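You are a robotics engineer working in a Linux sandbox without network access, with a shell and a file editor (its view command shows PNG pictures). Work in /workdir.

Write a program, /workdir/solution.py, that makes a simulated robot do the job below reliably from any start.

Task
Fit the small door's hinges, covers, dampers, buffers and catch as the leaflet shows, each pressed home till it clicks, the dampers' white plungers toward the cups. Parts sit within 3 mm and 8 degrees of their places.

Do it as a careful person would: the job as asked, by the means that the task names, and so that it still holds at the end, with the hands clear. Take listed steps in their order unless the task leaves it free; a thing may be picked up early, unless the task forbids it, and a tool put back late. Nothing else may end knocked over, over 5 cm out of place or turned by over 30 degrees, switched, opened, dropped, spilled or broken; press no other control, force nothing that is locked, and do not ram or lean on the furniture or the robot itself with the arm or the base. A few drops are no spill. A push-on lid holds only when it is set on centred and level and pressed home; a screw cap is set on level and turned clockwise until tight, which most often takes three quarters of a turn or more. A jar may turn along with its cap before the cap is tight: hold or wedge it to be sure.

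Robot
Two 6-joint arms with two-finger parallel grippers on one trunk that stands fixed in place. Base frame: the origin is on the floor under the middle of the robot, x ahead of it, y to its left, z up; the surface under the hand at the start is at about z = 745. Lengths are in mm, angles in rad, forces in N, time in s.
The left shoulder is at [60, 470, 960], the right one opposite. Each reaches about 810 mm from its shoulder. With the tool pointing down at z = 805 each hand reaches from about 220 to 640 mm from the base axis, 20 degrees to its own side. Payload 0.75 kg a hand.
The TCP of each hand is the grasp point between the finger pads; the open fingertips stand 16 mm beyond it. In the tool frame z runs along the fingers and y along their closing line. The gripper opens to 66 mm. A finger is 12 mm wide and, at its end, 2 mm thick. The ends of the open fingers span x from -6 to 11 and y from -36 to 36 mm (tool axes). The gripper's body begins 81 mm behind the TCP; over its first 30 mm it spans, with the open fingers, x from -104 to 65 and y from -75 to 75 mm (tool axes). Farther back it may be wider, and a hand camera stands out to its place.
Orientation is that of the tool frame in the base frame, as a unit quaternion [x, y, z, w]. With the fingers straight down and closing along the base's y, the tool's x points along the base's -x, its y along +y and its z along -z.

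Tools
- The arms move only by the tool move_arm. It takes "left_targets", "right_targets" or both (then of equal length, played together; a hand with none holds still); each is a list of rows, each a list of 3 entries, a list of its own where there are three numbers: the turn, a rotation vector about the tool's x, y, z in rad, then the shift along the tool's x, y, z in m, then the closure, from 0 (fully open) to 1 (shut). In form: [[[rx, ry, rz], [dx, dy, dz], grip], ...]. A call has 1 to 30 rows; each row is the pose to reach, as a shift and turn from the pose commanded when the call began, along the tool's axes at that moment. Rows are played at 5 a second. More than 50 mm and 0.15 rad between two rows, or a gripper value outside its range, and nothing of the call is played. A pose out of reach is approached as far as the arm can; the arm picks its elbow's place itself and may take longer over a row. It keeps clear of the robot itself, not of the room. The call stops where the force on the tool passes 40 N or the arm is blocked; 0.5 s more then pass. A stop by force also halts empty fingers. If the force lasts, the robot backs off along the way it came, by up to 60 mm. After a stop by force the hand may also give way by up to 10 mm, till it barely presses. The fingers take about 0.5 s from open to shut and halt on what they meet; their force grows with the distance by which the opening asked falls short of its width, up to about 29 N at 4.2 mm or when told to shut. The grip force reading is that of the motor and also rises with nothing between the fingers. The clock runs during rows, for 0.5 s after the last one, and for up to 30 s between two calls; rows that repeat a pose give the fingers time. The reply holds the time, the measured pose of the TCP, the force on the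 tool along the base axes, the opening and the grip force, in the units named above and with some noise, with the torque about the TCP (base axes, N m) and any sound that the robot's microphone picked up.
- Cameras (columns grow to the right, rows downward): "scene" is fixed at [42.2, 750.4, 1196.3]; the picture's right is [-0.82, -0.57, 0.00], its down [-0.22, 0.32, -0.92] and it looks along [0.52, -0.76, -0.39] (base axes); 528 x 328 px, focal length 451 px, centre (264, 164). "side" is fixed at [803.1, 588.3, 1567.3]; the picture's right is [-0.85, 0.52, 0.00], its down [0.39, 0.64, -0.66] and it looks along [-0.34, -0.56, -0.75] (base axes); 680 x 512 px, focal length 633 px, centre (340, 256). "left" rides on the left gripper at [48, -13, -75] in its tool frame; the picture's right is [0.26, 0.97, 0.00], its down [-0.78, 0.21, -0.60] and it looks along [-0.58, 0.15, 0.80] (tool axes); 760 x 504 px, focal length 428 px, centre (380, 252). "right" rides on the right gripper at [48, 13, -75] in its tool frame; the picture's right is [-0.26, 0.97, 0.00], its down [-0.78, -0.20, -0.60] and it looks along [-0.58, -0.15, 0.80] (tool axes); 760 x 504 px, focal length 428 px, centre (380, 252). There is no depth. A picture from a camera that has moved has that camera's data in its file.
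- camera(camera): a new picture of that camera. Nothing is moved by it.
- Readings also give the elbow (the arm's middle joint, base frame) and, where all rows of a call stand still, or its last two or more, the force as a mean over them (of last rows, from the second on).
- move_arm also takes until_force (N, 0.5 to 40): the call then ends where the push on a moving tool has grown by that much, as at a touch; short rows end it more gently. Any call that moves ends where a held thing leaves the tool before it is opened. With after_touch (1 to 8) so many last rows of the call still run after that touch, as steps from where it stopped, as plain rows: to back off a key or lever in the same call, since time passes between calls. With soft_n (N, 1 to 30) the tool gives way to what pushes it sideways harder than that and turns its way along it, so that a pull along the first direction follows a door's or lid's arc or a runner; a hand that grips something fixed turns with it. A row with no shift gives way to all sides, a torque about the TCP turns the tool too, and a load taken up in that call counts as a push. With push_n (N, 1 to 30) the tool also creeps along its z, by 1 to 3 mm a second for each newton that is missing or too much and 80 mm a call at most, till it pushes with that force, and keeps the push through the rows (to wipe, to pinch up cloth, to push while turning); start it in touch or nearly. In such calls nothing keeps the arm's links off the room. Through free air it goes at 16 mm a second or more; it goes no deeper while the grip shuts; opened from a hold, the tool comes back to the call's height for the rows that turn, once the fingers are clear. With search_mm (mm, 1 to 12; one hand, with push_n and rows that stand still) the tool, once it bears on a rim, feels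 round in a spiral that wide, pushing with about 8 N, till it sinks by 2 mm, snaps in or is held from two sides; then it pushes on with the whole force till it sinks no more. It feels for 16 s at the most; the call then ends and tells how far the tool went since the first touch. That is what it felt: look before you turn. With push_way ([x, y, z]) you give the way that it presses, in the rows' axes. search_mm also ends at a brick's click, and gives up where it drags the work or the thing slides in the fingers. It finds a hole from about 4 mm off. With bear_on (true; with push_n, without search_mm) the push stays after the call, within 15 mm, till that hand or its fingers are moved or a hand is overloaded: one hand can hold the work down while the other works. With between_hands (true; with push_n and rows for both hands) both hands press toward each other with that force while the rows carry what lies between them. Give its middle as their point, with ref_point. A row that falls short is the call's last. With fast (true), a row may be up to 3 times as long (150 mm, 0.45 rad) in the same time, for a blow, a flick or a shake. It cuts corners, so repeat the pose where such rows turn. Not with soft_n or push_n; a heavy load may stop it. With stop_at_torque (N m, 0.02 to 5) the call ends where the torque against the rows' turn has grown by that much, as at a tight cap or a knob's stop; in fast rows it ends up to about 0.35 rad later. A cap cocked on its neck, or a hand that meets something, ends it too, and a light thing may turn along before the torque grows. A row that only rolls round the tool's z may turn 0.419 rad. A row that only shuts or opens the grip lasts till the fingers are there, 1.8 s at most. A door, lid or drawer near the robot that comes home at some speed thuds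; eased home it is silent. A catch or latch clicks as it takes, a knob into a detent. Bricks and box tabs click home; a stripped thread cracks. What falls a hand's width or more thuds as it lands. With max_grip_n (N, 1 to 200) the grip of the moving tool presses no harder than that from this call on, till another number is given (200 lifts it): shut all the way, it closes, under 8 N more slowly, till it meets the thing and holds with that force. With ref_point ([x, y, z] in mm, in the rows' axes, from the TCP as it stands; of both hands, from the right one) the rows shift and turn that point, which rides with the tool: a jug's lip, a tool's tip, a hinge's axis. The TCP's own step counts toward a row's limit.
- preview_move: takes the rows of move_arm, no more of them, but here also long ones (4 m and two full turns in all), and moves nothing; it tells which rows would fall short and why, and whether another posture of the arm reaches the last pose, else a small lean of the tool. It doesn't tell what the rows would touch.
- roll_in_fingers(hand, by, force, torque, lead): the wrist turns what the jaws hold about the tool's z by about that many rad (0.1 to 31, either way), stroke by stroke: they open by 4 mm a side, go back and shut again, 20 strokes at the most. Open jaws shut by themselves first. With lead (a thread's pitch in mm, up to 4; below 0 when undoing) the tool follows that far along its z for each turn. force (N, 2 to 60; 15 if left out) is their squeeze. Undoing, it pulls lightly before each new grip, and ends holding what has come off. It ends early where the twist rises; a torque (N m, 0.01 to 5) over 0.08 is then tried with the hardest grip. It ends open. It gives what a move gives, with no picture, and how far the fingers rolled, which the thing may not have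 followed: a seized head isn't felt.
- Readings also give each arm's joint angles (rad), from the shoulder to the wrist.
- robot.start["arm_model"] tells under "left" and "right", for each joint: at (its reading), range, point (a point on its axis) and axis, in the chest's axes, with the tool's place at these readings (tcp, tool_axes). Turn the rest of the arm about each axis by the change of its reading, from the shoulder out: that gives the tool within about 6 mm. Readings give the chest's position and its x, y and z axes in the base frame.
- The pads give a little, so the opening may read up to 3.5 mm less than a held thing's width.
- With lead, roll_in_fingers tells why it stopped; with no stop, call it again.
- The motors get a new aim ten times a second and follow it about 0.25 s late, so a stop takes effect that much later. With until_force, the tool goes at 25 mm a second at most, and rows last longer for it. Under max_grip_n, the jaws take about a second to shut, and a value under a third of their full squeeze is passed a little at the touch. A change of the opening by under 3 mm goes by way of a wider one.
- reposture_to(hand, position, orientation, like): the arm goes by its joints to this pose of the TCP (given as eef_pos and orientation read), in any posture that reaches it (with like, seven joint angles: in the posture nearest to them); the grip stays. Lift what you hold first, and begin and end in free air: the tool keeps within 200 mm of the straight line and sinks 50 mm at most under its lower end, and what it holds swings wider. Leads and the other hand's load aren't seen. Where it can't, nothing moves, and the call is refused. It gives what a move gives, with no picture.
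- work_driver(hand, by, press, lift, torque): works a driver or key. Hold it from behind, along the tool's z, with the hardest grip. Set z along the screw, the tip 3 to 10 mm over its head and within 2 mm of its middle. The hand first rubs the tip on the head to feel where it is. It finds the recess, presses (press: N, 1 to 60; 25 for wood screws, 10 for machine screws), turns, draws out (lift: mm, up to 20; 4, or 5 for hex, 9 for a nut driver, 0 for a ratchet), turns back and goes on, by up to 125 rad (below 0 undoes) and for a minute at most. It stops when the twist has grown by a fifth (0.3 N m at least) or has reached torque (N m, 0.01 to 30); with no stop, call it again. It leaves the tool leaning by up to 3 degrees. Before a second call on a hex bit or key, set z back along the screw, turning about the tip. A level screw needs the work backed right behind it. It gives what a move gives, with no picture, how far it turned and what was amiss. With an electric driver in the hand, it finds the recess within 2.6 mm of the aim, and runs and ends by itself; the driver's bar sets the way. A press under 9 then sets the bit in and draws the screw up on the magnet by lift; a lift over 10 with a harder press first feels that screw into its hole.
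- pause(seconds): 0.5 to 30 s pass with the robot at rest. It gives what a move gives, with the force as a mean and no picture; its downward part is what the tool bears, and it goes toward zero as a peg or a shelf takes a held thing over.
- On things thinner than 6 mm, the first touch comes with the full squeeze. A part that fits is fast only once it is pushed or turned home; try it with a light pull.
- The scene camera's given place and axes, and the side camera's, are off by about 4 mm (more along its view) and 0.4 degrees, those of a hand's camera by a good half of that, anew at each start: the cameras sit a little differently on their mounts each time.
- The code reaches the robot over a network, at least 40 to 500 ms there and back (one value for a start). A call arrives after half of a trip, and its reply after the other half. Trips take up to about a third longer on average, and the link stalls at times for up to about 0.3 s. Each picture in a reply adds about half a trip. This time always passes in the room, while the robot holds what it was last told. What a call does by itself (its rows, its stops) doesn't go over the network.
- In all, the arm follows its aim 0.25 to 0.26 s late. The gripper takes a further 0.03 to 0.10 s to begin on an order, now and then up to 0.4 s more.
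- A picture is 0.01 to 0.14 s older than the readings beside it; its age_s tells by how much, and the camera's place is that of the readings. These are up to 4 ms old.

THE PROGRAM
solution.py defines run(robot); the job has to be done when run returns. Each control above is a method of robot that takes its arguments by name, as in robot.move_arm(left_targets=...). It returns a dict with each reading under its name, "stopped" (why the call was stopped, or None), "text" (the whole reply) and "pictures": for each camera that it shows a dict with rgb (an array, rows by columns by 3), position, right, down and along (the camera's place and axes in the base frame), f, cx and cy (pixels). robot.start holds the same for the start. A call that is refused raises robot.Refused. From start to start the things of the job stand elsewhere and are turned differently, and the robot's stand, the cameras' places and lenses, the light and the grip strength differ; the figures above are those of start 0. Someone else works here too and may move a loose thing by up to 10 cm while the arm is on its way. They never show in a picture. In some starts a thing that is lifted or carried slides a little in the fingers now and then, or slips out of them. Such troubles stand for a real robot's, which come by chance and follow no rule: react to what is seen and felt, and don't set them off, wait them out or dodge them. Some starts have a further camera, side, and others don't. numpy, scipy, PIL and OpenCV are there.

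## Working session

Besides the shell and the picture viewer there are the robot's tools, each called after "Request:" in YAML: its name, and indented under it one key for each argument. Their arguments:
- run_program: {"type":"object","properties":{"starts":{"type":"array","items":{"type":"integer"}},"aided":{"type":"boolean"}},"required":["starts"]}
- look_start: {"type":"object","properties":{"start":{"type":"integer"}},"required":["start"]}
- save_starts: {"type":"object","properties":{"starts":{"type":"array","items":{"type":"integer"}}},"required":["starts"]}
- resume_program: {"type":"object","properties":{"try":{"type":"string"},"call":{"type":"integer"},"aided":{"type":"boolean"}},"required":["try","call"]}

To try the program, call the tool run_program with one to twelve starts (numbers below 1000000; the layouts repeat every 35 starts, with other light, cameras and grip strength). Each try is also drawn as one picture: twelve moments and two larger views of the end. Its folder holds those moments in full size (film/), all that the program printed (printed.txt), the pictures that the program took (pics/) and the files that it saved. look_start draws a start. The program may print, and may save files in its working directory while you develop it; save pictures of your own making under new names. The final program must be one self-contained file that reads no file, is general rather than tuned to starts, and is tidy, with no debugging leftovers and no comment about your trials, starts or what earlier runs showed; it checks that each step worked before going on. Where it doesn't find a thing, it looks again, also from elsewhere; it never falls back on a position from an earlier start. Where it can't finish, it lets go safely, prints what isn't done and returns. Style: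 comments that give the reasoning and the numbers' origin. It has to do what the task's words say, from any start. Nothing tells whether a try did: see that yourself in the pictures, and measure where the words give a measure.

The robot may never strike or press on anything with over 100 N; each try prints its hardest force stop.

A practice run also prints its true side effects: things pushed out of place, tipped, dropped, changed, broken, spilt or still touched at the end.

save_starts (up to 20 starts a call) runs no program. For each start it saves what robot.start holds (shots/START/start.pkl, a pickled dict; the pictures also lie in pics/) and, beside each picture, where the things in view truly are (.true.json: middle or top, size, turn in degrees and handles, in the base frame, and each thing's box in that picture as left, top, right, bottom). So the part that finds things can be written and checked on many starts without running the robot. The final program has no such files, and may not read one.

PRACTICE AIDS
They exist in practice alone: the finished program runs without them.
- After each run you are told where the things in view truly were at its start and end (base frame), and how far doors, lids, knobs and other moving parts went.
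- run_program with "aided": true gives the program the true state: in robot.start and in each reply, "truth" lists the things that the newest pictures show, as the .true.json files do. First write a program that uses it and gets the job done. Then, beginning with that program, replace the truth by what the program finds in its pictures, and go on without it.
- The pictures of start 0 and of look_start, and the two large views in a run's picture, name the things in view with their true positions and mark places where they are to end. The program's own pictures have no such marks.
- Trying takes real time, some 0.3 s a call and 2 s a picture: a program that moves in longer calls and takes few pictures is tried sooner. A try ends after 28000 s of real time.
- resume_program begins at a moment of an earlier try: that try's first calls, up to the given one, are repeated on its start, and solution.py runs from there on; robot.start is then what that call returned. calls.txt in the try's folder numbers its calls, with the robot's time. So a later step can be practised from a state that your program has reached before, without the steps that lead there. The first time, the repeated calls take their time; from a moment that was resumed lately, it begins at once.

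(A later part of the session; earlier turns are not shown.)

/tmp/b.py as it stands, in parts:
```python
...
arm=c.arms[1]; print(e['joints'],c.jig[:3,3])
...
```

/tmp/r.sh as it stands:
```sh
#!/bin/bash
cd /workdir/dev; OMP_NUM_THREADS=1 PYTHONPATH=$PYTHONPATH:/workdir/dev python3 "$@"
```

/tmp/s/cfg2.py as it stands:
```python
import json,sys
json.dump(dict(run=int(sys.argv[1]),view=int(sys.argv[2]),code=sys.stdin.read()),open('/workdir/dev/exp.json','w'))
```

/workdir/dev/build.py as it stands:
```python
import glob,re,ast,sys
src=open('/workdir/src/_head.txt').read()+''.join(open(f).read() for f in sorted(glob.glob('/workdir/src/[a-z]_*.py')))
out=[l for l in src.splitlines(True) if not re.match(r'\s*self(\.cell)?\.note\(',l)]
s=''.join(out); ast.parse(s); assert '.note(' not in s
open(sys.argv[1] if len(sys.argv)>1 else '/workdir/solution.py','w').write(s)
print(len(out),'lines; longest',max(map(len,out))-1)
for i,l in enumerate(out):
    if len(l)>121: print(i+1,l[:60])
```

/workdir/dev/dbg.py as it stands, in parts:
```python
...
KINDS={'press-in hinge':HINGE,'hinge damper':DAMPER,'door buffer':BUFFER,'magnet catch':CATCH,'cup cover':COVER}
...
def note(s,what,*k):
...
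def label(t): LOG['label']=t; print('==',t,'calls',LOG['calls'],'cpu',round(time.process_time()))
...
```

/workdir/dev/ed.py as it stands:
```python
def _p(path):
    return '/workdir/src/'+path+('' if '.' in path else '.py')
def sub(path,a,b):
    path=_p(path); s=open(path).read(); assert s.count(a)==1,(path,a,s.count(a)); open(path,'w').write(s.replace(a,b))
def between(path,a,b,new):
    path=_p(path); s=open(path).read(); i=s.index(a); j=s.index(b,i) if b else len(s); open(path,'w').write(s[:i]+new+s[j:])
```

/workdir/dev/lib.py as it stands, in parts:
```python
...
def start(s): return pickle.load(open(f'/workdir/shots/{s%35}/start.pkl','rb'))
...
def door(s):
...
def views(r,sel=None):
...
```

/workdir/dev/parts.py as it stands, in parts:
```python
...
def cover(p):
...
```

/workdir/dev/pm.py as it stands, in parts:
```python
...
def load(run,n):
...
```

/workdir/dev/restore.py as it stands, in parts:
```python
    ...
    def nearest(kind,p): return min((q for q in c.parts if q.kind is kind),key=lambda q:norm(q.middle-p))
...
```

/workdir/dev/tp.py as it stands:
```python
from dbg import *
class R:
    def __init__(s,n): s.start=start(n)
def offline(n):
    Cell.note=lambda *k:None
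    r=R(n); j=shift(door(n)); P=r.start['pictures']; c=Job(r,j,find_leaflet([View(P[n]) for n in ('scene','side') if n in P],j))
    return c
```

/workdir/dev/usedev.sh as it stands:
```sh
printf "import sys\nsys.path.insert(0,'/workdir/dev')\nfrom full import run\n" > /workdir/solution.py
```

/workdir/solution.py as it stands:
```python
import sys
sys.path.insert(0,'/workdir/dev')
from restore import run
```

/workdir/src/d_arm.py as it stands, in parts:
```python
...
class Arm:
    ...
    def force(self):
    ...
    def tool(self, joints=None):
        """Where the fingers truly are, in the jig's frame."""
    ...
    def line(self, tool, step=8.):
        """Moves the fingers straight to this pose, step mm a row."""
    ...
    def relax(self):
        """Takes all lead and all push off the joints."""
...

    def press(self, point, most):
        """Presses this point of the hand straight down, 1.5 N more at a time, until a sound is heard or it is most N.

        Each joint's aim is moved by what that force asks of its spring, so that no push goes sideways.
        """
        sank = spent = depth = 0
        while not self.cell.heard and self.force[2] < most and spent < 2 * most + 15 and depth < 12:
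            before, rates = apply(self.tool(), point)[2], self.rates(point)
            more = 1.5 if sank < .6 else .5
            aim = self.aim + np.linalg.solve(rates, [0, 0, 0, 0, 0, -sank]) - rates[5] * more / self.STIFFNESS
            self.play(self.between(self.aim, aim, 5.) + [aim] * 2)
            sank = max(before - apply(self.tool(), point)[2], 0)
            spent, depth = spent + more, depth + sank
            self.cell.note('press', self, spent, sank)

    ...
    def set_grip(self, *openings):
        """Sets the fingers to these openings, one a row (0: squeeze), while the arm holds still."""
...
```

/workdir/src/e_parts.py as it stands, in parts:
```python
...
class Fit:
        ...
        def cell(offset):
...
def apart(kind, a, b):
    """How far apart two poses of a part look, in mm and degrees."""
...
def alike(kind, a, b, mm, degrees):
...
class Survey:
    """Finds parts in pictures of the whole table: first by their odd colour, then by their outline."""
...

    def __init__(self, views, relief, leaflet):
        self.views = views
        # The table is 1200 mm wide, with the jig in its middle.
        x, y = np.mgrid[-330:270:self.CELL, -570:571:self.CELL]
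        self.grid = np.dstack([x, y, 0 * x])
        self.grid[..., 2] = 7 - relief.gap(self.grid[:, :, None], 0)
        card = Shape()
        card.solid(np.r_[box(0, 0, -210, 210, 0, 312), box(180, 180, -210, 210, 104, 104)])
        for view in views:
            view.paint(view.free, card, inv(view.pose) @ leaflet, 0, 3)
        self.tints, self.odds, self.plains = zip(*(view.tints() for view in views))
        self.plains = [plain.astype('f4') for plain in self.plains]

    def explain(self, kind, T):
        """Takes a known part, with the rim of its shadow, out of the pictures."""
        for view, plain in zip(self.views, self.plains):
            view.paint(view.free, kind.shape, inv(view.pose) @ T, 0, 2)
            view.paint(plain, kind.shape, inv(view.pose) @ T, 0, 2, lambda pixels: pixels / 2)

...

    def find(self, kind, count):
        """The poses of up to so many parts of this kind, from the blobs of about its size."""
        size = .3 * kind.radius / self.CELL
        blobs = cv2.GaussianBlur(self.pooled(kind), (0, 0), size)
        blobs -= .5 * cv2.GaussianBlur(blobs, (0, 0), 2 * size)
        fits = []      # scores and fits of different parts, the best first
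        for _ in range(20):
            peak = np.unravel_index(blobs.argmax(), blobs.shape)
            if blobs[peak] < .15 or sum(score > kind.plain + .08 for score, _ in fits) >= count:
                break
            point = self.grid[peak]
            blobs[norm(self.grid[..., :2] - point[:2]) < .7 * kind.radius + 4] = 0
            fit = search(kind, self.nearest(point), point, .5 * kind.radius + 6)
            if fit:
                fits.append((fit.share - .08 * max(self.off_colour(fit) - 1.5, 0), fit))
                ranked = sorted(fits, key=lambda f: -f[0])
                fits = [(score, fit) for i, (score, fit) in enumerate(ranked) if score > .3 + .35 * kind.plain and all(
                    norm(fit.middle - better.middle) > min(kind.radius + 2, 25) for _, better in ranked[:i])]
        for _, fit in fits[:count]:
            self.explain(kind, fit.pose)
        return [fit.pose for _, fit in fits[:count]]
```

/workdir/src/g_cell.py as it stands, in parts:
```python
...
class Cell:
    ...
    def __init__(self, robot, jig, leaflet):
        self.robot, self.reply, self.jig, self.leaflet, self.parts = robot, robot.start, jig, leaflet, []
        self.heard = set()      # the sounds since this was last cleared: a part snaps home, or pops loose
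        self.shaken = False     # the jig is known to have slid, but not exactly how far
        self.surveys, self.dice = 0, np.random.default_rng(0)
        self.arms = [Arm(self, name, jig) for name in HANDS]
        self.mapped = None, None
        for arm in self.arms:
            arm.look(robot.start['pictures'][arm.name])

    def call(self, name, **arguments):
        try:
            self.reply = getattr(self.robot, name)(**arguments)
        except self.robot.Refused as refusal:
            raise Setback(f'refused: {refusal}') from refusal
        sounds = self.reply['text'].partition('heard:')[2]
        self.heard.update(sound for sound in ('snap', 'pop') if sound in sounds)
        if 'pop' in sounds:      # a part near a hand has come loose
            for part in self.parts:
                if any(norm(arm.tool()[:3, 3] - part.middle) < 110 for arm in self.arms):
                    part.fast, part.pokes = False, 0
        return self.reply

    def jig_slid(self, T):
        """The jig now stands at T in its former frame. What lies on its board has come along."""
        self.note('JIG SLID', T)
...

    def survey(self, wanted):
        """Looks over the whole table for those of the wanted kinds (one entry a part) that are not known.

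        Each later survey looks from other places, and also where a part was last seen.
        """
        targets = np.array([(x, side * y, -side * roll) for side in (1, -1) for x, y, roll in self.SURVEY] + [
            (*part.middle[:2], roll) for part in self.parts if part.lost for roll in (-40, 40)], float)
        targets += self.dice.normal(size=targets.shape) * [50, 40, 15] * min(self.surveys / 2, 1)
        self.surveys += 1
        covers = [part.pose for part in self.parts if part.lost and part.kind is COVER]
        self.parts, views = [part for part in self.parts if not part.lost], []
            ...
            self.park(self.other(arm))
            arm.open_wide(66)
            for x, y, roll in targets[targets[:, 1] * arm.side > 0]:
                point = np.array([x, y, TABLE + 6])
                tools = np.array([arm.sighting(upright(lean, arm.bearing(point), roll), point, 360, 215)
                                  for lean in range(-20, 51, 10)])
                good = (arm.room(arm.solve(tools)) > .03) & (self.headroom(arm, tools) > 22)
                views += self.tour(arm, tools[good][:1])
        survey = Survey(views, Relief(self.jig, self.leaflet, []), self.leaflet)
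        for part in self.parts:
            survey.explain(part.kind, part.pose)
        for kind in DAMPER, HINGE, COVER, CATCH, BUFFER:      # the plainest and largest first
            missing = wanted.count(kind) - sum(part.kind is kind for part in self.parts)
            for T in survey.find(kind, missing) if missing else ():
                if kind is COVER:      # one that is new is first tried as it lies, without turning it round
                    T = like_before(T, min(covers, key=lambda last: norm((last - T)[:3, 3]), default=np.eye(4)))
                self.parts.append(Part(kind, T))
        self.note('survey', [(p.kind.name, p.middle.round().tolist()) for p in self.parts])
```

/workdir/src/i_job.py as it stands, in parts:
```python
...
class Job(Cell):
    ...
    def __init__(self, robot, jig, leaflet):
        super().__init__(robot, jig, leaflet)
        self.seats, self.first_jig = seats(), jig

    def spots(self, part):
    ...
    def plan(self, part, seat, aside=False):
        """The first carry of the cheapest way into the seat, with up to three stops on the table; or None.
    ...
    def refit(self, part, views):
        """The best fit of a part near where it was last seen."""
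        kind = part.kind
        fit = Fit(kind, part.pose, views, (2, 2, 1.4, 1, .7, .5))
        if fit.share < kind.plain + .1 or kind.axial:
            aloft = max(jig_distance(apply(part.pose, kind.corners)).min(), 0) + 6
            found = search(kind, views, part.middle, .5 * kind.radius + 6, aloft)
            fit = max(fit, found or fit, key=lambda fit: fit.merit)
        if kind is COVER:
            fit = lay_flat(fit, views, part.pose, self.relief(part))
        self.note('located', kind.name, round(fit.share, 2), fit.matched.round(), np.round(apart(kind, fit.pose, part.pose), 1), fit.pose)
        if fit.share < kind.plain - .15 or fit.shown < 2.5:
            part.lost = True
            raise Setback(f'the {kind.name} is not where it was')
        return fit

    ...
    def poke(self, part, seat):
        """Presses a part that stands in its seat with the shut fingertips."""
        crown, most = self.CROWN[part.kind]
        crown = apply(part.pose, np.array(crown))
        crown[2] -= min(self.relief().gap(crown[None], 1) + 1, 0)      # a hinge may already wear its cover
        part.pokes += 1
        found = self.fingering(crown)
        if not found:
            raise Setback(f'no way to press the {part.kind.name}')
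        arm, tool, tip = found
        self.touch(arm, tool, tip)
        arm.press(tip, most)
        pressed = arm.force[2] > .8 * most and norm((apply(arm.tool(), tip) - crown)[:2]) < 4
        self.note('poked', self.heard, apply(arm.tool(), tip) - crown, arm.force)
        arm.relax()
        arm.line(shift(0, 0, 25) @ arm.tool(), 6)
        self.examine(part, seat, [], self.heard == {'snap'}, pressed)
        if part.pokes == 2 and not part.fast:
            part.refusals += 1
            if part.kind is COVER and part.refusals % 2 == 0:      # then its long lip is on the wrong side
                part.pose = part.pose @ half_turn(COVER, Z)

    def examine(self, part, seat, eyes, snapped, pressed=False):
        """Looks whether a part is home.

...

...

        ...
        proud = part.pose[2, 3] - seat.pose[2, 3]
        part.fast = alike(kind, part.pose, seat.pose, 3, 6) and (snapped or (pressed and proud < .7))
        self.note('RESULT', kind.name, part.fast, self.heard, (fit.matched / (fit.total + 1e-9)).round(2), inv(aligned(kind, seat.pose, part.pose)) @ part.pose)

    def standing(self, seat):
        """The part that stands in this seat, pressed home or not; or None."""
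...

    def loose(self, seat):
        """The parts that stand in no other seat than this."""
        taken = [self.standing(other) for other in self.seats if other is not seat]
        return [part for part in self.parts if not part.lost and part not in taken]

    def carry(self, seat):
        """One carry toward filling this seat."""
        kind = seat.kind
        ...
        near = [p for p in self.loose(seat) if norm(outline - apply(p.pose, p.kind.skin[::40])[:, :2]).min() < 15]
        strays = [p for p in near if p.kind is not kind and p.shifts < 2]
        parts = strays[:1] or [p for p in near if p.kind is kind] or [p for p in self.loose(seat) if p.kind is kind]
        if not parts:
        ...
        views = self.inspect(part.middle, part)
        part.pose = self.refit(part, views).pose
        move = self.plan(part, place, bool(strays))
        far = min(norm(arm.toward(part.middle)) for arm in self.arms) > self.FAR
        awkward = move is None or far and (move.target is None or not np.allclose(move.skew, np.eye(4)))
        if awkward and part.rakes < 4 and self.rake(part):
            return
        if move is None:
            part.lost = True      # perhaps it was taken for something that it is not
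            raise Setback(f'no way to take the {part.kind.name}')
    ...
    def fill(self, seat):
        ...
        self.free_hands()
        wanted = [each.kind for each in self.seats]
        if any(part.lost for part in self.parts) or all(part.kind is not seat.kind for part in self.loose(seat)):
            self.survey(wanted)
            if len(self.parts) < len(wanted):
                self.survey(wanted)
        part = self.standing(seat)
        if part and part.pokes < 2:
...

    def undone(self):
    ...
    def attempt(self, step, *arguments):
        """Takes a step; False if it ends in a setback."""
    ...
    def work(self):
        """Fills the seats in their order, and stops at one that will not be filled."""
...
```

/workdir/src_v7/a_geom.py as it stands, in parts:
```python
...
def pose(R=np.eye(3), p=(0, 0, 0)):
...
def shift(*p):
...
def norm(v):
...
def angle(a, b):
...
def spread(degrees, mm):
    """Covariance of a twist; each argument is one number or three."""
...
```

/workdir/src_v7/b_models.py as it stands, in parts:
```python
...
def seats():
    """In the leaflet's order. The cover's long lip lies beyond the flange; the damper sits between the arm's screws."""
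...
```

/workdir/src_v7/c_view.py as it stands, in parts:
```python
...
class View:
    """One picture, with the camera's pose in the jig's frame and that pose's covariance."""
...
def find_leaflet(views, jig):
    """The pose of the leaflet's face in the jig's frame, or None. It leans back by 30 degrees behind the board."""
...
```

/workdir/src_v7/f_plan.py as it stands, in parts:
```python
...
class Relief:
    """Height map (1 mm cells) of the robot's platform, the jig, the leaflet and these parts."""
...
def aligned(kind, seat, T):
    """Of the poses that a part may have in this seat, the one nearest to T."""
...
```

```bash
cd /workdir; grep -v "  look\|low \|slid?\|prs \|room" runs/036_start84/log.txt | cut -c1-190 | head -90
```

```text
layout 14
== left damper 1 calls 0 cpu 4
the left damper
   >> ['heard: pop, pop']
 * not seated? 0.37 [-1.1   0.74 -1.42] deg [ 1.5 -1.4  1.5]
 * located damper 0.75 [77. 73. 70.] [4.5 5.2] [-121.2   111.02   23.16] deg [-0.6 -5.1 -0.1]
 * RESULT damper False {'pop'} [0.73 0.71 0.84] [-3.2   1.02 -3.14] deg [-0.6 -5.1 -0.1]
== left hinge 1 calls 8 cpu 6
 * poke left 18.0 [ 8.6  0.  15. ] [-62.5  110.51   6.98]
 * poked set() [0.78 0.58 1.6 ] [1.53, -0.14, 23.86]
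 * not seated? 0.44 [-0.28  1.27 -0.65] deg [ 0.8 -0.8  1.1]
 * located hinge 0.56 [45. 53. 62.] [ 2.3 10.5] [-71.06 108.25   1.15] deg [-9.5 -5.7 -0.3]
 * RESULT hinge False set() [0.5  0.58 0.59] [ 1.44 -1.75  0.95] deg [-9.5 -5.7 -0.3]
== left hinge 2 calls 43 cpu 8
 * poke left 18.0 [ 7.97  0.78 15.  ] [-61.25 108.53   6.97]
 * poked set() [ 1.06 -0.35  1.65] [-0.28, 1.19, 23.73]
 * RESULT hinge True set() [0.62 0.37 0.42] [-0.33  0.4  -0.36] deg [-1.7 -1.3  1. ]
== left cover 1 calls 79 cpu 9
 * poke left 15.0 [ 8.1  -0.31 15.  ] [-60.33 110.35   7.96]
 * poked set() [ 1.69 -0.46  0.47] [-2.48, 2.97, 28.26]
 * RESULT cover False set() [0.64 0.83 0.72] [-0.86  0.04  1.04] deg [-0.1  2.  -1. ]
== left cover 2 calls 111 cpu 10
 * poke left 12.0 [ 7.04 -0.39 15.  ] [-60.76 110.05   8.64]
 * poked set() [ 1.58 -1.01 -0.24] [-1.87, 2.77, 21.64]
 * RESULT cover False set() [0.65 0.78 0.74] [-0.77 -0.31  1.04] deg [-0.   3.2 -0.9]
== left cover 3 calls 145 cpu 11
 * located cover 0.78 [69. 98. 98.] [0.3 3.6] [-60.91 109.62   3.23] deg [ 0.4 -0.4 -0.8]
 * move cover left 1.3 True 846 skew [0. 0. 0.] leans 15.0 15.0
 * last look [ 72. 100. 102. 129.] [ 95. 113. 130. 144.] [ 0.01  0.08 -0.02] deg [-0. -2. -0.]
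 * closed 16.4 16.8
 * hold cover [0.95 0.67] [117.  51.] [ 0.08 -0.12  1.01] deg [-1.   1.   0.5] [0.12 0.19 0.24] 16.1
 * firm [0.94 0.29] [-0.02  0.03  0.35] deg [-0.1  0.4  0.3]
 * inserted cover 0 False set() [ 0.73 -0.87  9.9 ] deg [-0.7 -0.1 -0.1]
 * hold cover [0.96 0.76] [118.  53.] [-0.27  0.14  0.31] deg [-0.7  0.2 -0.6] [0.11 0.16 0.23] 16.1
 * inserted cover 1 True set() [0.27 0.13 1.07] deg [-0.4 -0.2  0.1]
 * RESULT cover False set() [0.94 0.65] [ 0.28 -0.41  1.17] deg [ 2.2 -1.4 -0.5]
== left cover 4 calls 198 cpu 14
 * poke left 12.0 [ 3.6  -0.52 15.  ] [-59.96 109.37   8.76]
   >> ['heard: snap']
 * poked {'snap'} [ 1.31 -0.09  0.41] [5.1, -2.5, 6.3]
 * RESULT cover True {'snap'} [0.63 0.85 0.78] [ 0.17 -0.1   0.1 ] deg [-0.9  2.1 -0.6]
== left damper 1 calls 229 cpu 15
 * located damper 0.46 [46. 32. 38.] [ 4.6 87.8] [-118.18  105.94   28.18] deg [-88.1   1.4  -0.4]
setback: the damper is not where it was
== left damper 2 calls 233 cpu 16
 * survey [('damper', [-160.0, -387.0, -19.0]), ('hinge', [-103.0, 110.0, 6.0]), ('hinge', [-103.0, -110.0, 8.0]), ('cover', [-61.0, -110.0, 5.0]), ('cover', [-60.0, 110.0, 4.0]), ('catch', 
 * located damper 0.76 [ 86.  87. 107.] [0.4 0.2] [-152.83 -385.62  -18.37] deg [ -16.1 -119.4  118.7]
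 * move damper right 12.9 False 475 skew [0. 0. 0.] leans 40.0 50.0
 * last look [ 86.  87. 106. 102.] [103. 130. 133. 121.] [0.02 0.01 0.02] deg [-0.1  0.   0. ]
 * closed 50.7 52.0
 * hold damper [0.89] [151.] [ 0.   -0.16  0.4 ] deg [0.  0.  0.3] [0.24 0.35 0.16] 50.7
 * firm [0.89] [ 0.03 -0.    0.31] deg [ 0.1 -0.   0.1]
== left damper 3 calls 288 cpu 38
 * located damper 0.78 [80. 98. 82.] [0.8 1. ] [ -76.01 -395.32  -23.21] deg [ -0.6   0.3 -61.2]
 * move damper right 1.9 True 123 skew [0. 0. 0.] leans 30.0 30.0
 * last look [ 80.  97.  82. 130.] [117. 120.  95. 159.] [-0.03  0.06 -0.06] deg [0.2 0.  0.1]
 * closed 23.4 24.4
   >> ['heard: snap']
 * hold damper [0.77 0.75] [130.  55.] [-0.32 -0.33  0.44] deg [-2.4  0.3  0.2] [0.09 0.15 0.17] 23.4
 * firm [0.85 0.78] [-0.28  0.01  0.37] deg [0.3 0.1 0.2]
 * inserted damper 0 False set() [-0.35  0.69 21.08] deg [ 0.6 -0.6  0.8]
 * hold damper [0.78 0.73] [130.  54.] [-0.02 -0.22  0.03] deg [-1.8  0.1  0. ] [0.09 0.15 0.17] 23.4
 * inserted damper 1 False set() [ 1.32  1.66 21.1 ] deg [-0.4 -0.4 -0.4]
 * hold damper [0.86 0.8 ] [132.  56.] [-0.01  0.33 -0.02] deg [ 2.2  0.1 -0.1] [0.09 0.14 0.16] 23.4
 * inserted damper 2 False set() [ 0.62  2.37 21.29] deg [ 1.1 -0.7  2.7]
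 * hold damper [0.8  0.76] [132.  55.] [-0.01 -0.2   0.01] deg [-1.2 -0.1  0.1] [0.09 0.15 0.17] 23.4
 * inserted damper 3 False set() [ 1.03  1.27 21.04] deg [-0.4 -0.9 -0.3]
 * hold damper [0.8  0.75] [130.  55.] [-0.04 -0.27  0.08] deg [-2.2  0.6 -0. ] [0.09 0.14 0.17] 23.4
 * inserted damper 4 False set() [ 2.01  0.58 21.22] deg [-1.  -0.3 -0.7]
 * hold damper [0.81 0.7 ] [130.  55.] [-0.01  0.11 -0.05] deg [ 0.2  0.1 -0.2] [0.09 0.14 0.17] 23.4
 * inserted damper 5 False set() [ 1.54  0.48 21.58] deg [ 0.4 -0.7  0.6]
setback: the damper does not enter
== left damper 4 calls 345 cpu 41
 * hold damper [0.93] [129.] [-0.22  0.36 -0.21] deg [2.3 0.6 0.1] [0.3  0.28 0.33] 23.4
 * firm [0.9] [-0.14  0.19 -0.17] deg [ 0.9  0.5 -0.1]
 * located damper 0.83 [94. 88. 86.] [0.4 2.5] [-222.15 -215.25  -22.83] deg [ -0.5  -0.1 150.1]
 * move damper right 2.0 True 121 skew [0. 0. 0.] leans 30.0 30.0
 * last look [ 94.  89.  86. 107.] [106. 120.  97. 117.] [0.01 0.07 0.09] deg [ 0.3  0.  -0.1]
 * closed 23.4 24.4
 * hold damper [0.83 0.71] [120.  53.] [-0.69 -0.17  0.25] deg [-0.2  0.6 -0.3] [0.17 0.13 0.14] 23.4
 * firm [0.83 0.71] [-0.48 -0.2   0.12] deg [-0.   0.4 -0.2]
 * inserted damper 0 False set() [ 1.17  2.03 21.25] deg [ 0.1 -0.7  0.3]
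 * hold damper [0.84 0.75] [120.  54.] [-0.05  0.06 -0.03] deg [-0.2  0.2 -0.1] [0.17 0.13 0.14] 23.4
 * inserted damper 1 False set() [ 1.6   2.66 21.15] deg [ 0.1 -1.   0.8]
 * hold damper [0.82 0.7 ] [120.  53.] [-0.15 -0.06  0.17] deg [-0.1  0.4  0. ] [0.17 0.13 0.14] 23.4
 * inserted damper 2 False set() [ 2.06  2.61 21.25] deg [ 0.1 -0.8  0.7]
 * hold damper [0.83 0.74] [119.  54.] [ 0.1   0.05 -0.12] deg [ 0.   0.1 -0. ] [0.17 0.13 0.14] 23.4
 * inserted damper 3 False set() [ 2.56  2.37 21.52] deg [ 0.5 -0.7  0.5]
 * hold damper [0.82 0.7 ] [120.  53.] [-0.21  0.    0.19] deg [-0.   0.2 -0. ] [0.18 0.13 0.14] 23.4
 * inserted damper 4 False set() [ 2.46  2.19 21.59] deg [ 0.8 -0.4  0.4]
```

```bash
cd /workdir/dev; cat > /tmp/s/e3.py <<'E'
from ed import *
sub('i_job','''        fit = Fit(kind, part.pose, views, (2, 2, 1.4, 1, .7, .5))
        if fit.share''','''        guesses = [part.pose] + [aligned(kind, seat.pose, part.pose) for seat in self.seats
                                 if seat.kind is kind and alike(kind, seat.pose, part.pose, 10, 20)]
        fit = max((Fit(kind, guess, views, (2, 2, 1.4, 1, .7, .5)) for guess in guesses), key=lambda fit: fit.merit)
        if fit.share''')
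sub('i_job','''        part.fast = alike(kind, part.pose, seat.pose, 3, 6) and (snapped or (pressed and proud < .7))
''','''        # A hinge shows little under its damper, but if it is loose it tips by 5 degrees under that weight.
        tipped = kind is HINGE and any(p.kind is DAMPER and norm(p.middle - part.middle) < 35 and
                                       angle(p.pose[:3, 2], Z) > 3 for p in self.parts)
        part.fast = alike(kind, part.pose, seat.pose, 3, 6) and (snapped or (pressed and proud < .7 and not tipped))
''')
between('i_job','    def loose','    def carry','''    def loose(self, seat):
        """The parts that stand in no other seat than this. A hinge that will not go home has to lose a loose cover."""
        taken = [self.standing(other) for other in self.seats if other is not seat]
        return [part for part in self.parts if not part.lost and (
            part not in taken or (seat.kind is HINGE and part.kind is COVER and not part.fast))]

''')
sub('i_job','''        strays = [p for p in near if p.kind is not kind and p.shifts < 2]
''','''        strays = sorted((p for p in near if p.kind is not kind and p.shifts < 2), key=lambda p: p.kind is not COVER)
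''')
sub('i_job','''        part.pose = self.refit(part, views).pose
        move = self.plan(part, place, bool(strays))
''','''        part.pose = self.refit(part, views).pose
        if self.standing(seat):      # it may be pressed home as it is, or once the stray is gone
            if strays:
                self.standing(seat).pokes = 1
            elif self.standing(seat).pokes < 2:
                return
        move = self.plan(part, place, bool(strays))
''')
sub('i_job','''        super().__init__(robot, jig, leaflet)
        self.seats, self.first_jig = seats(), jig
''','''        super().__init__(robot, jig, leaflet)
        self.first_jig = jig
''')
sub('g_cell','''        self.surveys, self.dice = 0, np.random.default_rng(0)
''','''        self.seats, self.surveys, self.dice = seats(), 0, np.random.default_rng(0)
''')
sub('g_cell','''    def survey(self, wanted):
        """Looks over the whole table for those of the wanted kinds (one entry a part) that are not known.
''','''    def survey(self):
        """Looks over the whole table for the parts that are not known.
''')
sub('g_cell','''            missing = wanted.count(kind) - sum(part.kind is kind for part in self.parts)
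            for T in survey.find(kind, missing) if missing else ():
''','''            places = [seat.pose for seat in self.seats if seat.kind is kind]
            missing = len(places) - sum(part.kind is kind for part in self.parts)
            for T in survey.find(kind, missing, places) if missing else ():
''')
sub('i_job','''        wanted = [each.kind for each in self.seats]
''','')
sub('i_job','''            self.survey(wanted)
            if len(self.parts) < len(wanted):
                self.survey(wanted)
''','''            self.survey()
            if len(self.parts) < len(self.seats):
                self.survey()
''')
sub('e_parts','''    def find(self, kind, count):
        """The poses of up to so many parts of this kind, from the blobs of about its size."""
''','''    def find(self, kind, count, places):
        """The poses of up to so many parts of this kind: in these places, and from the blobs of about its size."""
''')
sub('e_parts','''        fits = []      # scores and fits of different parts, the best first
''','''        fits = [Fit(kind, T, self.nearest(T[:3, 3]), (4, 3, 2, 1.4, 1, .8, .5), (T, spread(6, 3))) for T in places]
        fits = [(fit.share, fit) for fit in fits if fit.share > kind.plain and fit.shown > 1.5]      # with scores
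''')
E
PYTHONPATH=. python3 /tmp/s/e3.py; cd ..; cat > /tmp/s/t12.py <<'E'
from tp import *
seatsL=seats()
def sv(r,sel):
    s=r[1]%35; V=views(r,sel); P=start(s)['pictures']; J=shift(door(s)); L=find_leaflet([View(P[n]) for n in ('scene','side') if n in P],J)
    for v in V: v.blockers=[(JIG,inv(v.pose))]
    S=Survey(V,Relief(J,L,[]),L); K={k.name:k for k in KINDS.values()}
    for ex in (0,1):
        out=''
        for st in seatsL:
            f=Fit(st.kind,st.pose,S.nearest(st.pose[:3,3]),(4,3,2,1.4,1,.8,.5),(st.pose,spread(6,3))); out+=' %s %.2f/%.1f'%(st.kind.name[:3],f.share,f.shown)
        print(r,len(V),out)
        if not V[-1].d['parts']: break
        for k,T in V[-1].d['parts']: S.explain(K[k],T)
for s in (85,89,91): sv((26,s),lambda d:1<d['n']<16 and not d['parts'])
sv((26,84),range(62,76))
E
/tmp/r.sh /tmp/s/t12.py
python3 /tmp/s/cfg2.py 26 56 <<'E'
seat=c.undone()[0]; label('left damper 1'); print(seat.name)
p=nearest(DAMPER,seat.pose[:3,3]); p.pose=seat.pose.copy(); left.grip=1.
left.set_grip(*(left.opening + np.array([0, 3, 9, 9]))); left.relax(); left.line(shift(0, 0, 25) @ left.tool(), 6)
c.attempt(c.examine,p,seat,[left,right],False)
c.PATIENCE=6
for s in c.seats[5:]: s.tries=99
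c.work()
E
```

```text
(26, 85) 12  hin 0.18/0.8 hin 0.20/1.4 cov 0.19/0.9 cov 0.21/1.0 dam 0.13/1.3 dam 0.18/1.6 buf 0.26/1.1 buf 0.27/1.2 cat 0.25/1.2
(26, 89) 12  hin 0.17/1.2 hin 0.24/1.1 cov 0.19/0.9 cov 0.17/0.8 dam 0.16/1.4 dam 0.17/1.6 buf 0.27/1.2 buf 0.29/1.1 cat 0.18/0.7
(26, 91) 12  hin 0.24/1.1 hin 0.22/1.6 cov 0.20/0.9 cov 0.18/0.9 dam 0.17/1.5 dam 0.15/1.4 buf 0.28/1.4 buf 0.26/1.1 cat 0.21/2.1
(26, 84) 14  hin 0.36/3.3 hin 0.57/4.0 cov 0.86/5.4 cov 0.81/4.5 dam 0.54/4.8 dam 0.30/2.2 buf 0.24/1.3 buf 0.29/1.4 cat 0.22/1.8
(26, 84) 14  hin 0.00/0.0 hin 0.00/0.0 cov 0.00/0.0 cov 0.00/0.0 dam 0.00/0.0 dam 0.00/0.0 buf 0.24/1.3 buf 0.29/1.4 cat 0.22/1.8
```

Request:
resume_program:
  try: "026_start84"
  call: 353

```text
start 84: the program ran to its end; ended at 594 s after 40 calls; force stops 0; side effects: none; picture: runs/037_start84/film.png
truly, at the start (base frame, mm): press-in hinge middle [396.0, 71.0, 770.0], turned -168.0 degrees; press-in hinge middle [520.0, -445.0, 759.0], turned -95.0 degrees; cup cover middle [570.0, 175.0, 768.0], turned -90.0 degrees; cup cover middle [570.0, -315.0, 768.0], turned -90.0 degrees; hinge damper middle [409.0, 330.0, 755.0], turned -34.0 degrees; hinge damper middle [393.0, -457.0, 757.0], turned -121.0 degrees; door buffer middle [441.0, 144.0, 766.0], turned 28.0 degrees; door buffer middle [625.0, -420.0, 766.0], turned 149.0 degrees; magnet catch middle [422.0, -183.0, 766.0], turned -34.0 degrees; door jig board middle [520.0, -70.0, 763.0], turned -90.0 degrees; small cabinet door middle [553.0, -70.0, 766.0], turned -90.0 degrees
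truly, at the end (base frame, mm): press-in hinge middle [449.0, 41.0, 785.0], turned -90.0 degrees; press-in hinge middle [449.0, -179.0, 785.0], turned -90.0 degrees; cup cover middle [492.0, 41.0, 780.0], turned -90.0 degrees; cup cover middle [492.0, -179.0, 780.0], turned -90.0 degrees; hinge damper middle [440.0, 40.0, 805.0], turned -90.0 degrees; hinge damper middle [393.0, -457.0, 757.0], turned -121.0 degrees; door buffer middle [441.0, 144.0, 766.0], turned 28.0 degrees; door buffer middle [624.0, -420.0, 766.0], turned 149.0 degrees; magnet catch middle [470.0, -551.0, 754.0], turned 121.0 degrees
```

```bash
cd /workdir; grep -v "  look\|low \|slid?\|prs \|room\|hold\|firm\|last look" runs/037_start84/log.txt | cut -c1-170 | head -60
```

```text
layout 14
== left damper 1 calls 0 cpu 4
the left damper
 * RESULT damper False set() [0.82 0.82] [-0.43  0.29  0.27] deg [-1.4  0.4 -0.1]
== left damper 1 calls 3 cpu 4
 * poke left 12.0 [ 3.6   0.52 15.  ] [-114.34  110.6    39.74]
 * poked set() [0.9  0.3  0.37] [-1.06, 1.16, 14.37]
 * RESULT damper True set() [0.74 0.73 0.81] [-0.13  0.06  0.43] deg [-0.3 -0.1 -0.2]
== end calls 34 cpu 5
```

```bash
cd /workdir/dev; cat > /tmp/s/e4.py <<'E'
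from ed import *
sub('g_cell','''            places = [seat.pose for seat in self.seats if seat.kind is kind]
            missing = len(places) - sum(part.kind is kind for part in self.parts)
            for T in survey.find(kind, missing, places) if missing else ():
''','''            missing = sum(seat.kind is kind for seat in self.seats) - sum(part.kind is kind for part in self.parts)
            for T in survey.find(kind, missing) if missing else ():
''')
sub('g_cell','Survey(views, Relief(self.jig, self.leaflet, []), self.leaflet)','Survey(views, Relief(self.jig, self.leaflet, []), self.leaflet, self.seats)')
sub('e_parts','def __init__(self, views, relief, leaflet):','def __init__(self, views, relief, leaflet, seats):')
sub('e_parts','''        self.plains = [plain.astype('f4') for plain in self.plains]
''','''        self.plains = [plain.astype('f4') for plain in self.plains]
        # The seats are tried as well; an empty one matches 0.3 of its part's outline at the most.
        fits = [Fit(s.kind, s.pose, self.nearest(s.pose[:3, 3]), (4, 3, 2, 1.4, 1, .8, .5), (s.pose, spread(6, 3)))
                for s in seats]
        self.seated = [fit for fit in fits if fit.share > .45 and fit.shown > 1.5]
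''')
sub('e_parts','''out of the pictures."""
''','''out of the pictures."""
        self.seated = [fit for fit in self.seated if fit.kind is not kind or apart(kind, fit.pose, T)[0] > 12]
''')
between('e_parts','    def find(self','        size = .3','''    def find(self, kind, count):
        """The poses of up to so many parts of this kind, in their seats or in the blobs of about its size."""
''')
between('e_parts','        fits = [Fit(kind, T, self.nearest','        for _ in range(20)','''        fits = [(fit.share + .15, fit) for fit in self.seated if fit.kind is kind]      # different parts, with scores
''')
E
PYTHONPATH=. python3 /tmp/s/e4.py; cd ..; sed -n '352,359p' runs/036_start84/calls.txt
python3 /tmp/s/cfg2.py 26 56 <<'E'
s=pickle.load(open('/workdir/runs/036_start84/steps.pkl','rb'))[2]; print(s[8],robot.start['time_s']); left.aim=s[5]
seat=c.undone()[0]; label('left damper 1'); print(seat.name)
p=nearest(DAMPER,seat.pose[:3,3]); p.pose=seat.pose.copy()
for q in c.parts:
    if norm(q.middle-p.middle)<80: q.fast=False
c.attempt(c.examine,p,seat,[left,right],False)
c.PATIENCE=7
for s in c.seats[5:]: s.tries=99
c.work()
E
```

```text
352 529.7 s move_arm
353 531.0 s move_arm
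354 535.7 s move_arm
355 536.8 s move_arm
356 539.1 s move_arm
357 539.3 s camera
358 539.6 s camera
359 541.4 s move_arm
```

Request:
resume_program:
  try: "036_start84"
  call: 356

```text
start 84: the program ran to its end; ended at 1493 s after 439 calls; force stops 0; side effects: none; picture: runs/038_start84/film.png
truly, at the start (base frame, mm): press-in hinge middle [396.0, 71.0, 770.0], turned -168.0 degrees; press-in hinge middle [520.0, -445.0, 759.0], turned -95.0 degrees; cup cover middle [570.0, 175.0, 768.0], turned -90.0 degrees; cup cover middle [570.0, -315.0, 768.0], turned -90.0 degrees; hinge damper middle [409.0, 330.0, 755.0], turned -34.0 degrees; hinge damper middle [393.0, -457.0, 757.0], turned -121.0 degrees; door buffer middle [441.0, 144.0, 766.0], turned 28.0 degrees; door buffer middle [625.0, -420.0, 766.0], turned 149.0 degrees; magnet catch middle [422.0, -183.0, 766.0], turned -34.0 degrees; door jig board middle [520.0, -70.0, 763.0], turned -90.0 degrees; small cabinet door middle [553.0, -70.0, 766.0], turned -90.0 degrees
truly, at the end (base frame, mm): press-in hinge middle [296.0, 229.0, 759.0], turned -155.0 degrees; press-in hinge middle [449.0, -179.0, 785.0], turned -90.0 degrees; cup cover middle [314.0, 191.0, 770.0], turned -155.0 degrees; cup cover middle [492.0, -179.0, 780.0], turned -90.0 degrees; hinge damper middle [289.0, 244.0, 775.0], turned -155.0 degrees; hinge damper middle [393.0, -457.0, 757.0], turned -121.0 degrees; door buffer middle [441.0, 144.0, 766.0], turned 28.0 degrees; door buffer middle [624.0, -420.0, 766.0], turned 149.0 degrees; magnet catch middle [470.0, -551.0, 754.0], turned 121.0 degrees
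```

```bash
cd /workdir; grep -v "  look\|low \|slid?\|prs \|room\|hold\|firm\|last look" runs/038_start84/log.txt | cut -c1-170 | head -70
```

```text
layout 14
539.1 539.1
== left damper 1 calls 0 cpu 4
the left damper
 * not seated? 0.43 [-0.96  1.04 -1.78] deg [ 1.5 -2.5  1. ]
 * located damper 0.75 [74. 75. 69.] [4.5 5. ] [-121.25  111.11   23.28] deg [-0.5 -5.  -0.1]
 * RESULT damper False set() [0.7  0.74 0.84] [-3.25  1.11 -3.02] deg [-0.5 -5.  -0.1]
== left hinge 1 calls 5 cpu 6
 * poke left 18.0 [ 8.6  0.  15. ] [-62.5  110.51   6.98]
 * poked set() [ 1.52 -1.41  1.29] [-2.91, 1.52, 23.89]
 * not seated? 0.44 [-0.13  0.38 -0.49] deg [-0.7 -1.   0.9]
 * located hinge 0.44 [43. 55. 21.] [ 5.5 12.7] [-74.24 104.74  -3.55] deg [-13.3  -0.9  -1.9]
setback: the hinge is not where it was
== left hinge 2 calls 37 cpu 8
 * survey [('damper', [-160.0, -387.0, -19.0]), ('damper', [-116.0, 111.0, 26.0]), ('hinge', [-103.0, -110.0, 8.0]), ('cover', [-61.0, -110.0, 5.0]), ('cover', [-60.0, 11
 * survey [('damper', [-160.0, -387.0, -19.0]), ('damper', [-116.0, 111.0, 26.0]), ('hinge', [-103.0, -110.0, 8.0]), ('cover', [-61.0, -110.0, 5.0]), ('cover', [-60.0, 11
 * located cover 0.69 [80. 87. 91.] [0.7 1. ] [-60.85 110.15   2.91] deg [-0.1  1.1 -0.8]
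 * move cover left 7.5 False 847 skew [0. 0. 0.] leans 15.0 15.0
 * closed 16.1 16.8
== left hinge 3 calls 115 cpu 54
 * survey [('damper', [-160.0, -387.0, -19.0]), ('damper', [-116.0, 111.0, 26.0]), ('hinge', [-103.0, -110.0, 8.0]), ('cover', [-61.0, -110.0, 5.0]), ('cover', [-233.0, 2
 * survey [('damper', [-160.0, -387.0, -19.0]), ('damper', [-116.0, 111.0, 26.0]), ('hinge', [-103.0, -110.0, 8.0]), ('cover', [-61.0, -110.0, 5.0]), ('cover', [-233.0, 2
 * located damper 0.25 [54. 27.  8.] [ 22.5 151.1] [-101.03  128.15   41.75] deg [-101.6  103.5   28.9]
setback: the damper is not where it was
== left hinge 4 calls 148 cpu 89
 * survey [('damper', [-160.0, -387.0, -19.0]), ('hinge', [-103.0, -110.0, 8.0]), ('cover', [-61.0, -110.0, 5.0]), ('cover', [-233.0, 259.0, -13.0]), ('catch', [-83.0, -4
 * survey [('damper', [-160.0, -387.0, -19.0]), ('hinge', [-103.0, -110.0, 8.0]), ('cover', [-61.0, -110.0, 5.0]), ('cover', [-233.0, 259.0, -13.0]), ('catch', [-83.0, -4
 * located hinge 0.39 [ 96.  80. 125.] [ 6.7 10.2] [-245.28  268.67   -7.39] deg [-12.5 -21.9 -63.4]
setback: the hinge is not where it was
== left hinge 5 calls 183 cpu 123
 * survey [('damper', [-160.0, -387.0, -19.0]), ('hinge', [-103.0, -110.0, 8.0]), ('cover', [-61.0, -110.0, 5.0]), ('cover', [-233.0, 259.0, -13.0]), ('catch', [-83.0, -4
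 * survey [('damper', [-160.0, -387.0, -19.0]), ('hinge', [-103.0, -110.0, 8.0]), ('cover', [-61.0, -110.0, 5.0]), ('cover', [-233.0, 259.0, -13.0]), ('catch', [-83.0, -4
setback: no hinge is in sight
== left hinge 6 calls 212 cpu 178
 * survey [('damper', [-160.0, -387.0, -19.0]), ('hinge', [-103.0, -110.0, 8.0]), ('cover', [-61.0, -110.0, 5.0]), ('cover', [-233.0, 259.0, -13.0]), ('catch', [-83.0, -4
 * survey [('damper', [-160.0, -387.0, -19.0]), ('hinge', [-103.0, -110.0, 8.0]), ('cover', [-61.0, -110.0, 5.0]), ('cover', [-233.0, 259.0, -13.0]), ('catch', [-83.0, -4
setback: no hinge is in sight
== left hinge 7 calls 240 cpu 228
 * survey [('damper', [-160.0, -387.0, -19.0]), ('hinge', [-103.0, -110.0, 8.0]), ('cover', [-61.0, -110.0, 5.0]), ('cover', [-233.0, 259.0, -13.0]), ('catch', [-83.0, -4
 * survey [('damper', [-160.0, -387.0, -19.0]), ('hinge', [-103.0, -110.0, 8.0]), ('cover', [-61.0, -110.0, 5.0]), ('cover', [-233.0, 259.0, -13.0]), ('catch', [-83.0, -4
setback: no hinge is in sight
== end calls 269 cpu 275
```

```bash
cd /workdir/dev; cat > /tmp/s/e5.py <<'E'
from ed import *
between('i_job','        # A hinge shows little under','        self.note(\'RESULT','''        part.fast = alike(kind, part.pose, seat.pose, 3, 6) and (snapped or (pressed and proud < .7))
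''')
between('i_job','    def loose','    def carry','''    def loose(self, seat):
        """The parts that stand in no other seat than this."""
        taken = [self.standing(other) for other in self.seats if other is not seat]
        return [part for part in self.parts if not part.lost and part not in taken]

''')
sub('i_job','''sorted((p for p in near if p.kind is not kind and p.shifts < 2), key=lambda p: p.kind is not COVER)''','''[p for p in near if p.kind is not kind and p.shifts < 2]''')
sub('i_job','''        if self.standing(seat):      # it may be pressed home as it is, or once the stray is gone
            if strays:
                self.standing(seat).pokes = 1
            elif self.standing(seat).pokes < 2:
                return
''','''        if part is self.standing(seat) and part.pokes < 2:      # it only has to be pressed
            return
''')
sub('i_job','''        arm.press(tip, most)
        pressed''','''        arm.press(tip, most, through=part.kind is COVER)      # the hinge under a cover may be loose too
        pressed''')
sub('d_arm','''    def press(self, point, most):''','''    def press(self, point, most, through=False):''')
sub('d_arm','''so that no push goes sideways.
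''','''so that no push goes sideways.
        With through, sounds do not end it.
''')
sub('d_arm','''        while not self.cell.heard and self.force[2] < most and spent < 2 * most + 15 and depth < 12:''','''        while (through or not self.cell.heard) and self.force[2] < most and spent < 2 * most + 15 and depth < 12:''')
between('g_cell',"        if 'pop' in sounds:","        return self.reply",'''        if 'pop' in sounds:      # a part near a hand has come loose
            for part in self.parts:
                # A hinge under a damper hardly shows. Its cover stands for it: that is only home if the hinge is.
                hidden = part.kind is HINGE and any(
                    p.kind is DAMPER and norm((p.middle - part.middle)[:2]) < 25 for p in self.parts)
                if not hidden and any(norm(arm.tool()[:3, 3] - part.middle) < 110 for arm in self.arms):
                    part.fast, part.pokes = False, 0
''')
E
PYTHONPATH=. python3 /tmp/s/e5.py; cd ..; bash dev/usedev.sh; python3 dev/build.py /tmp/s/b.py
```

```text
2200 lines; longest 120
```

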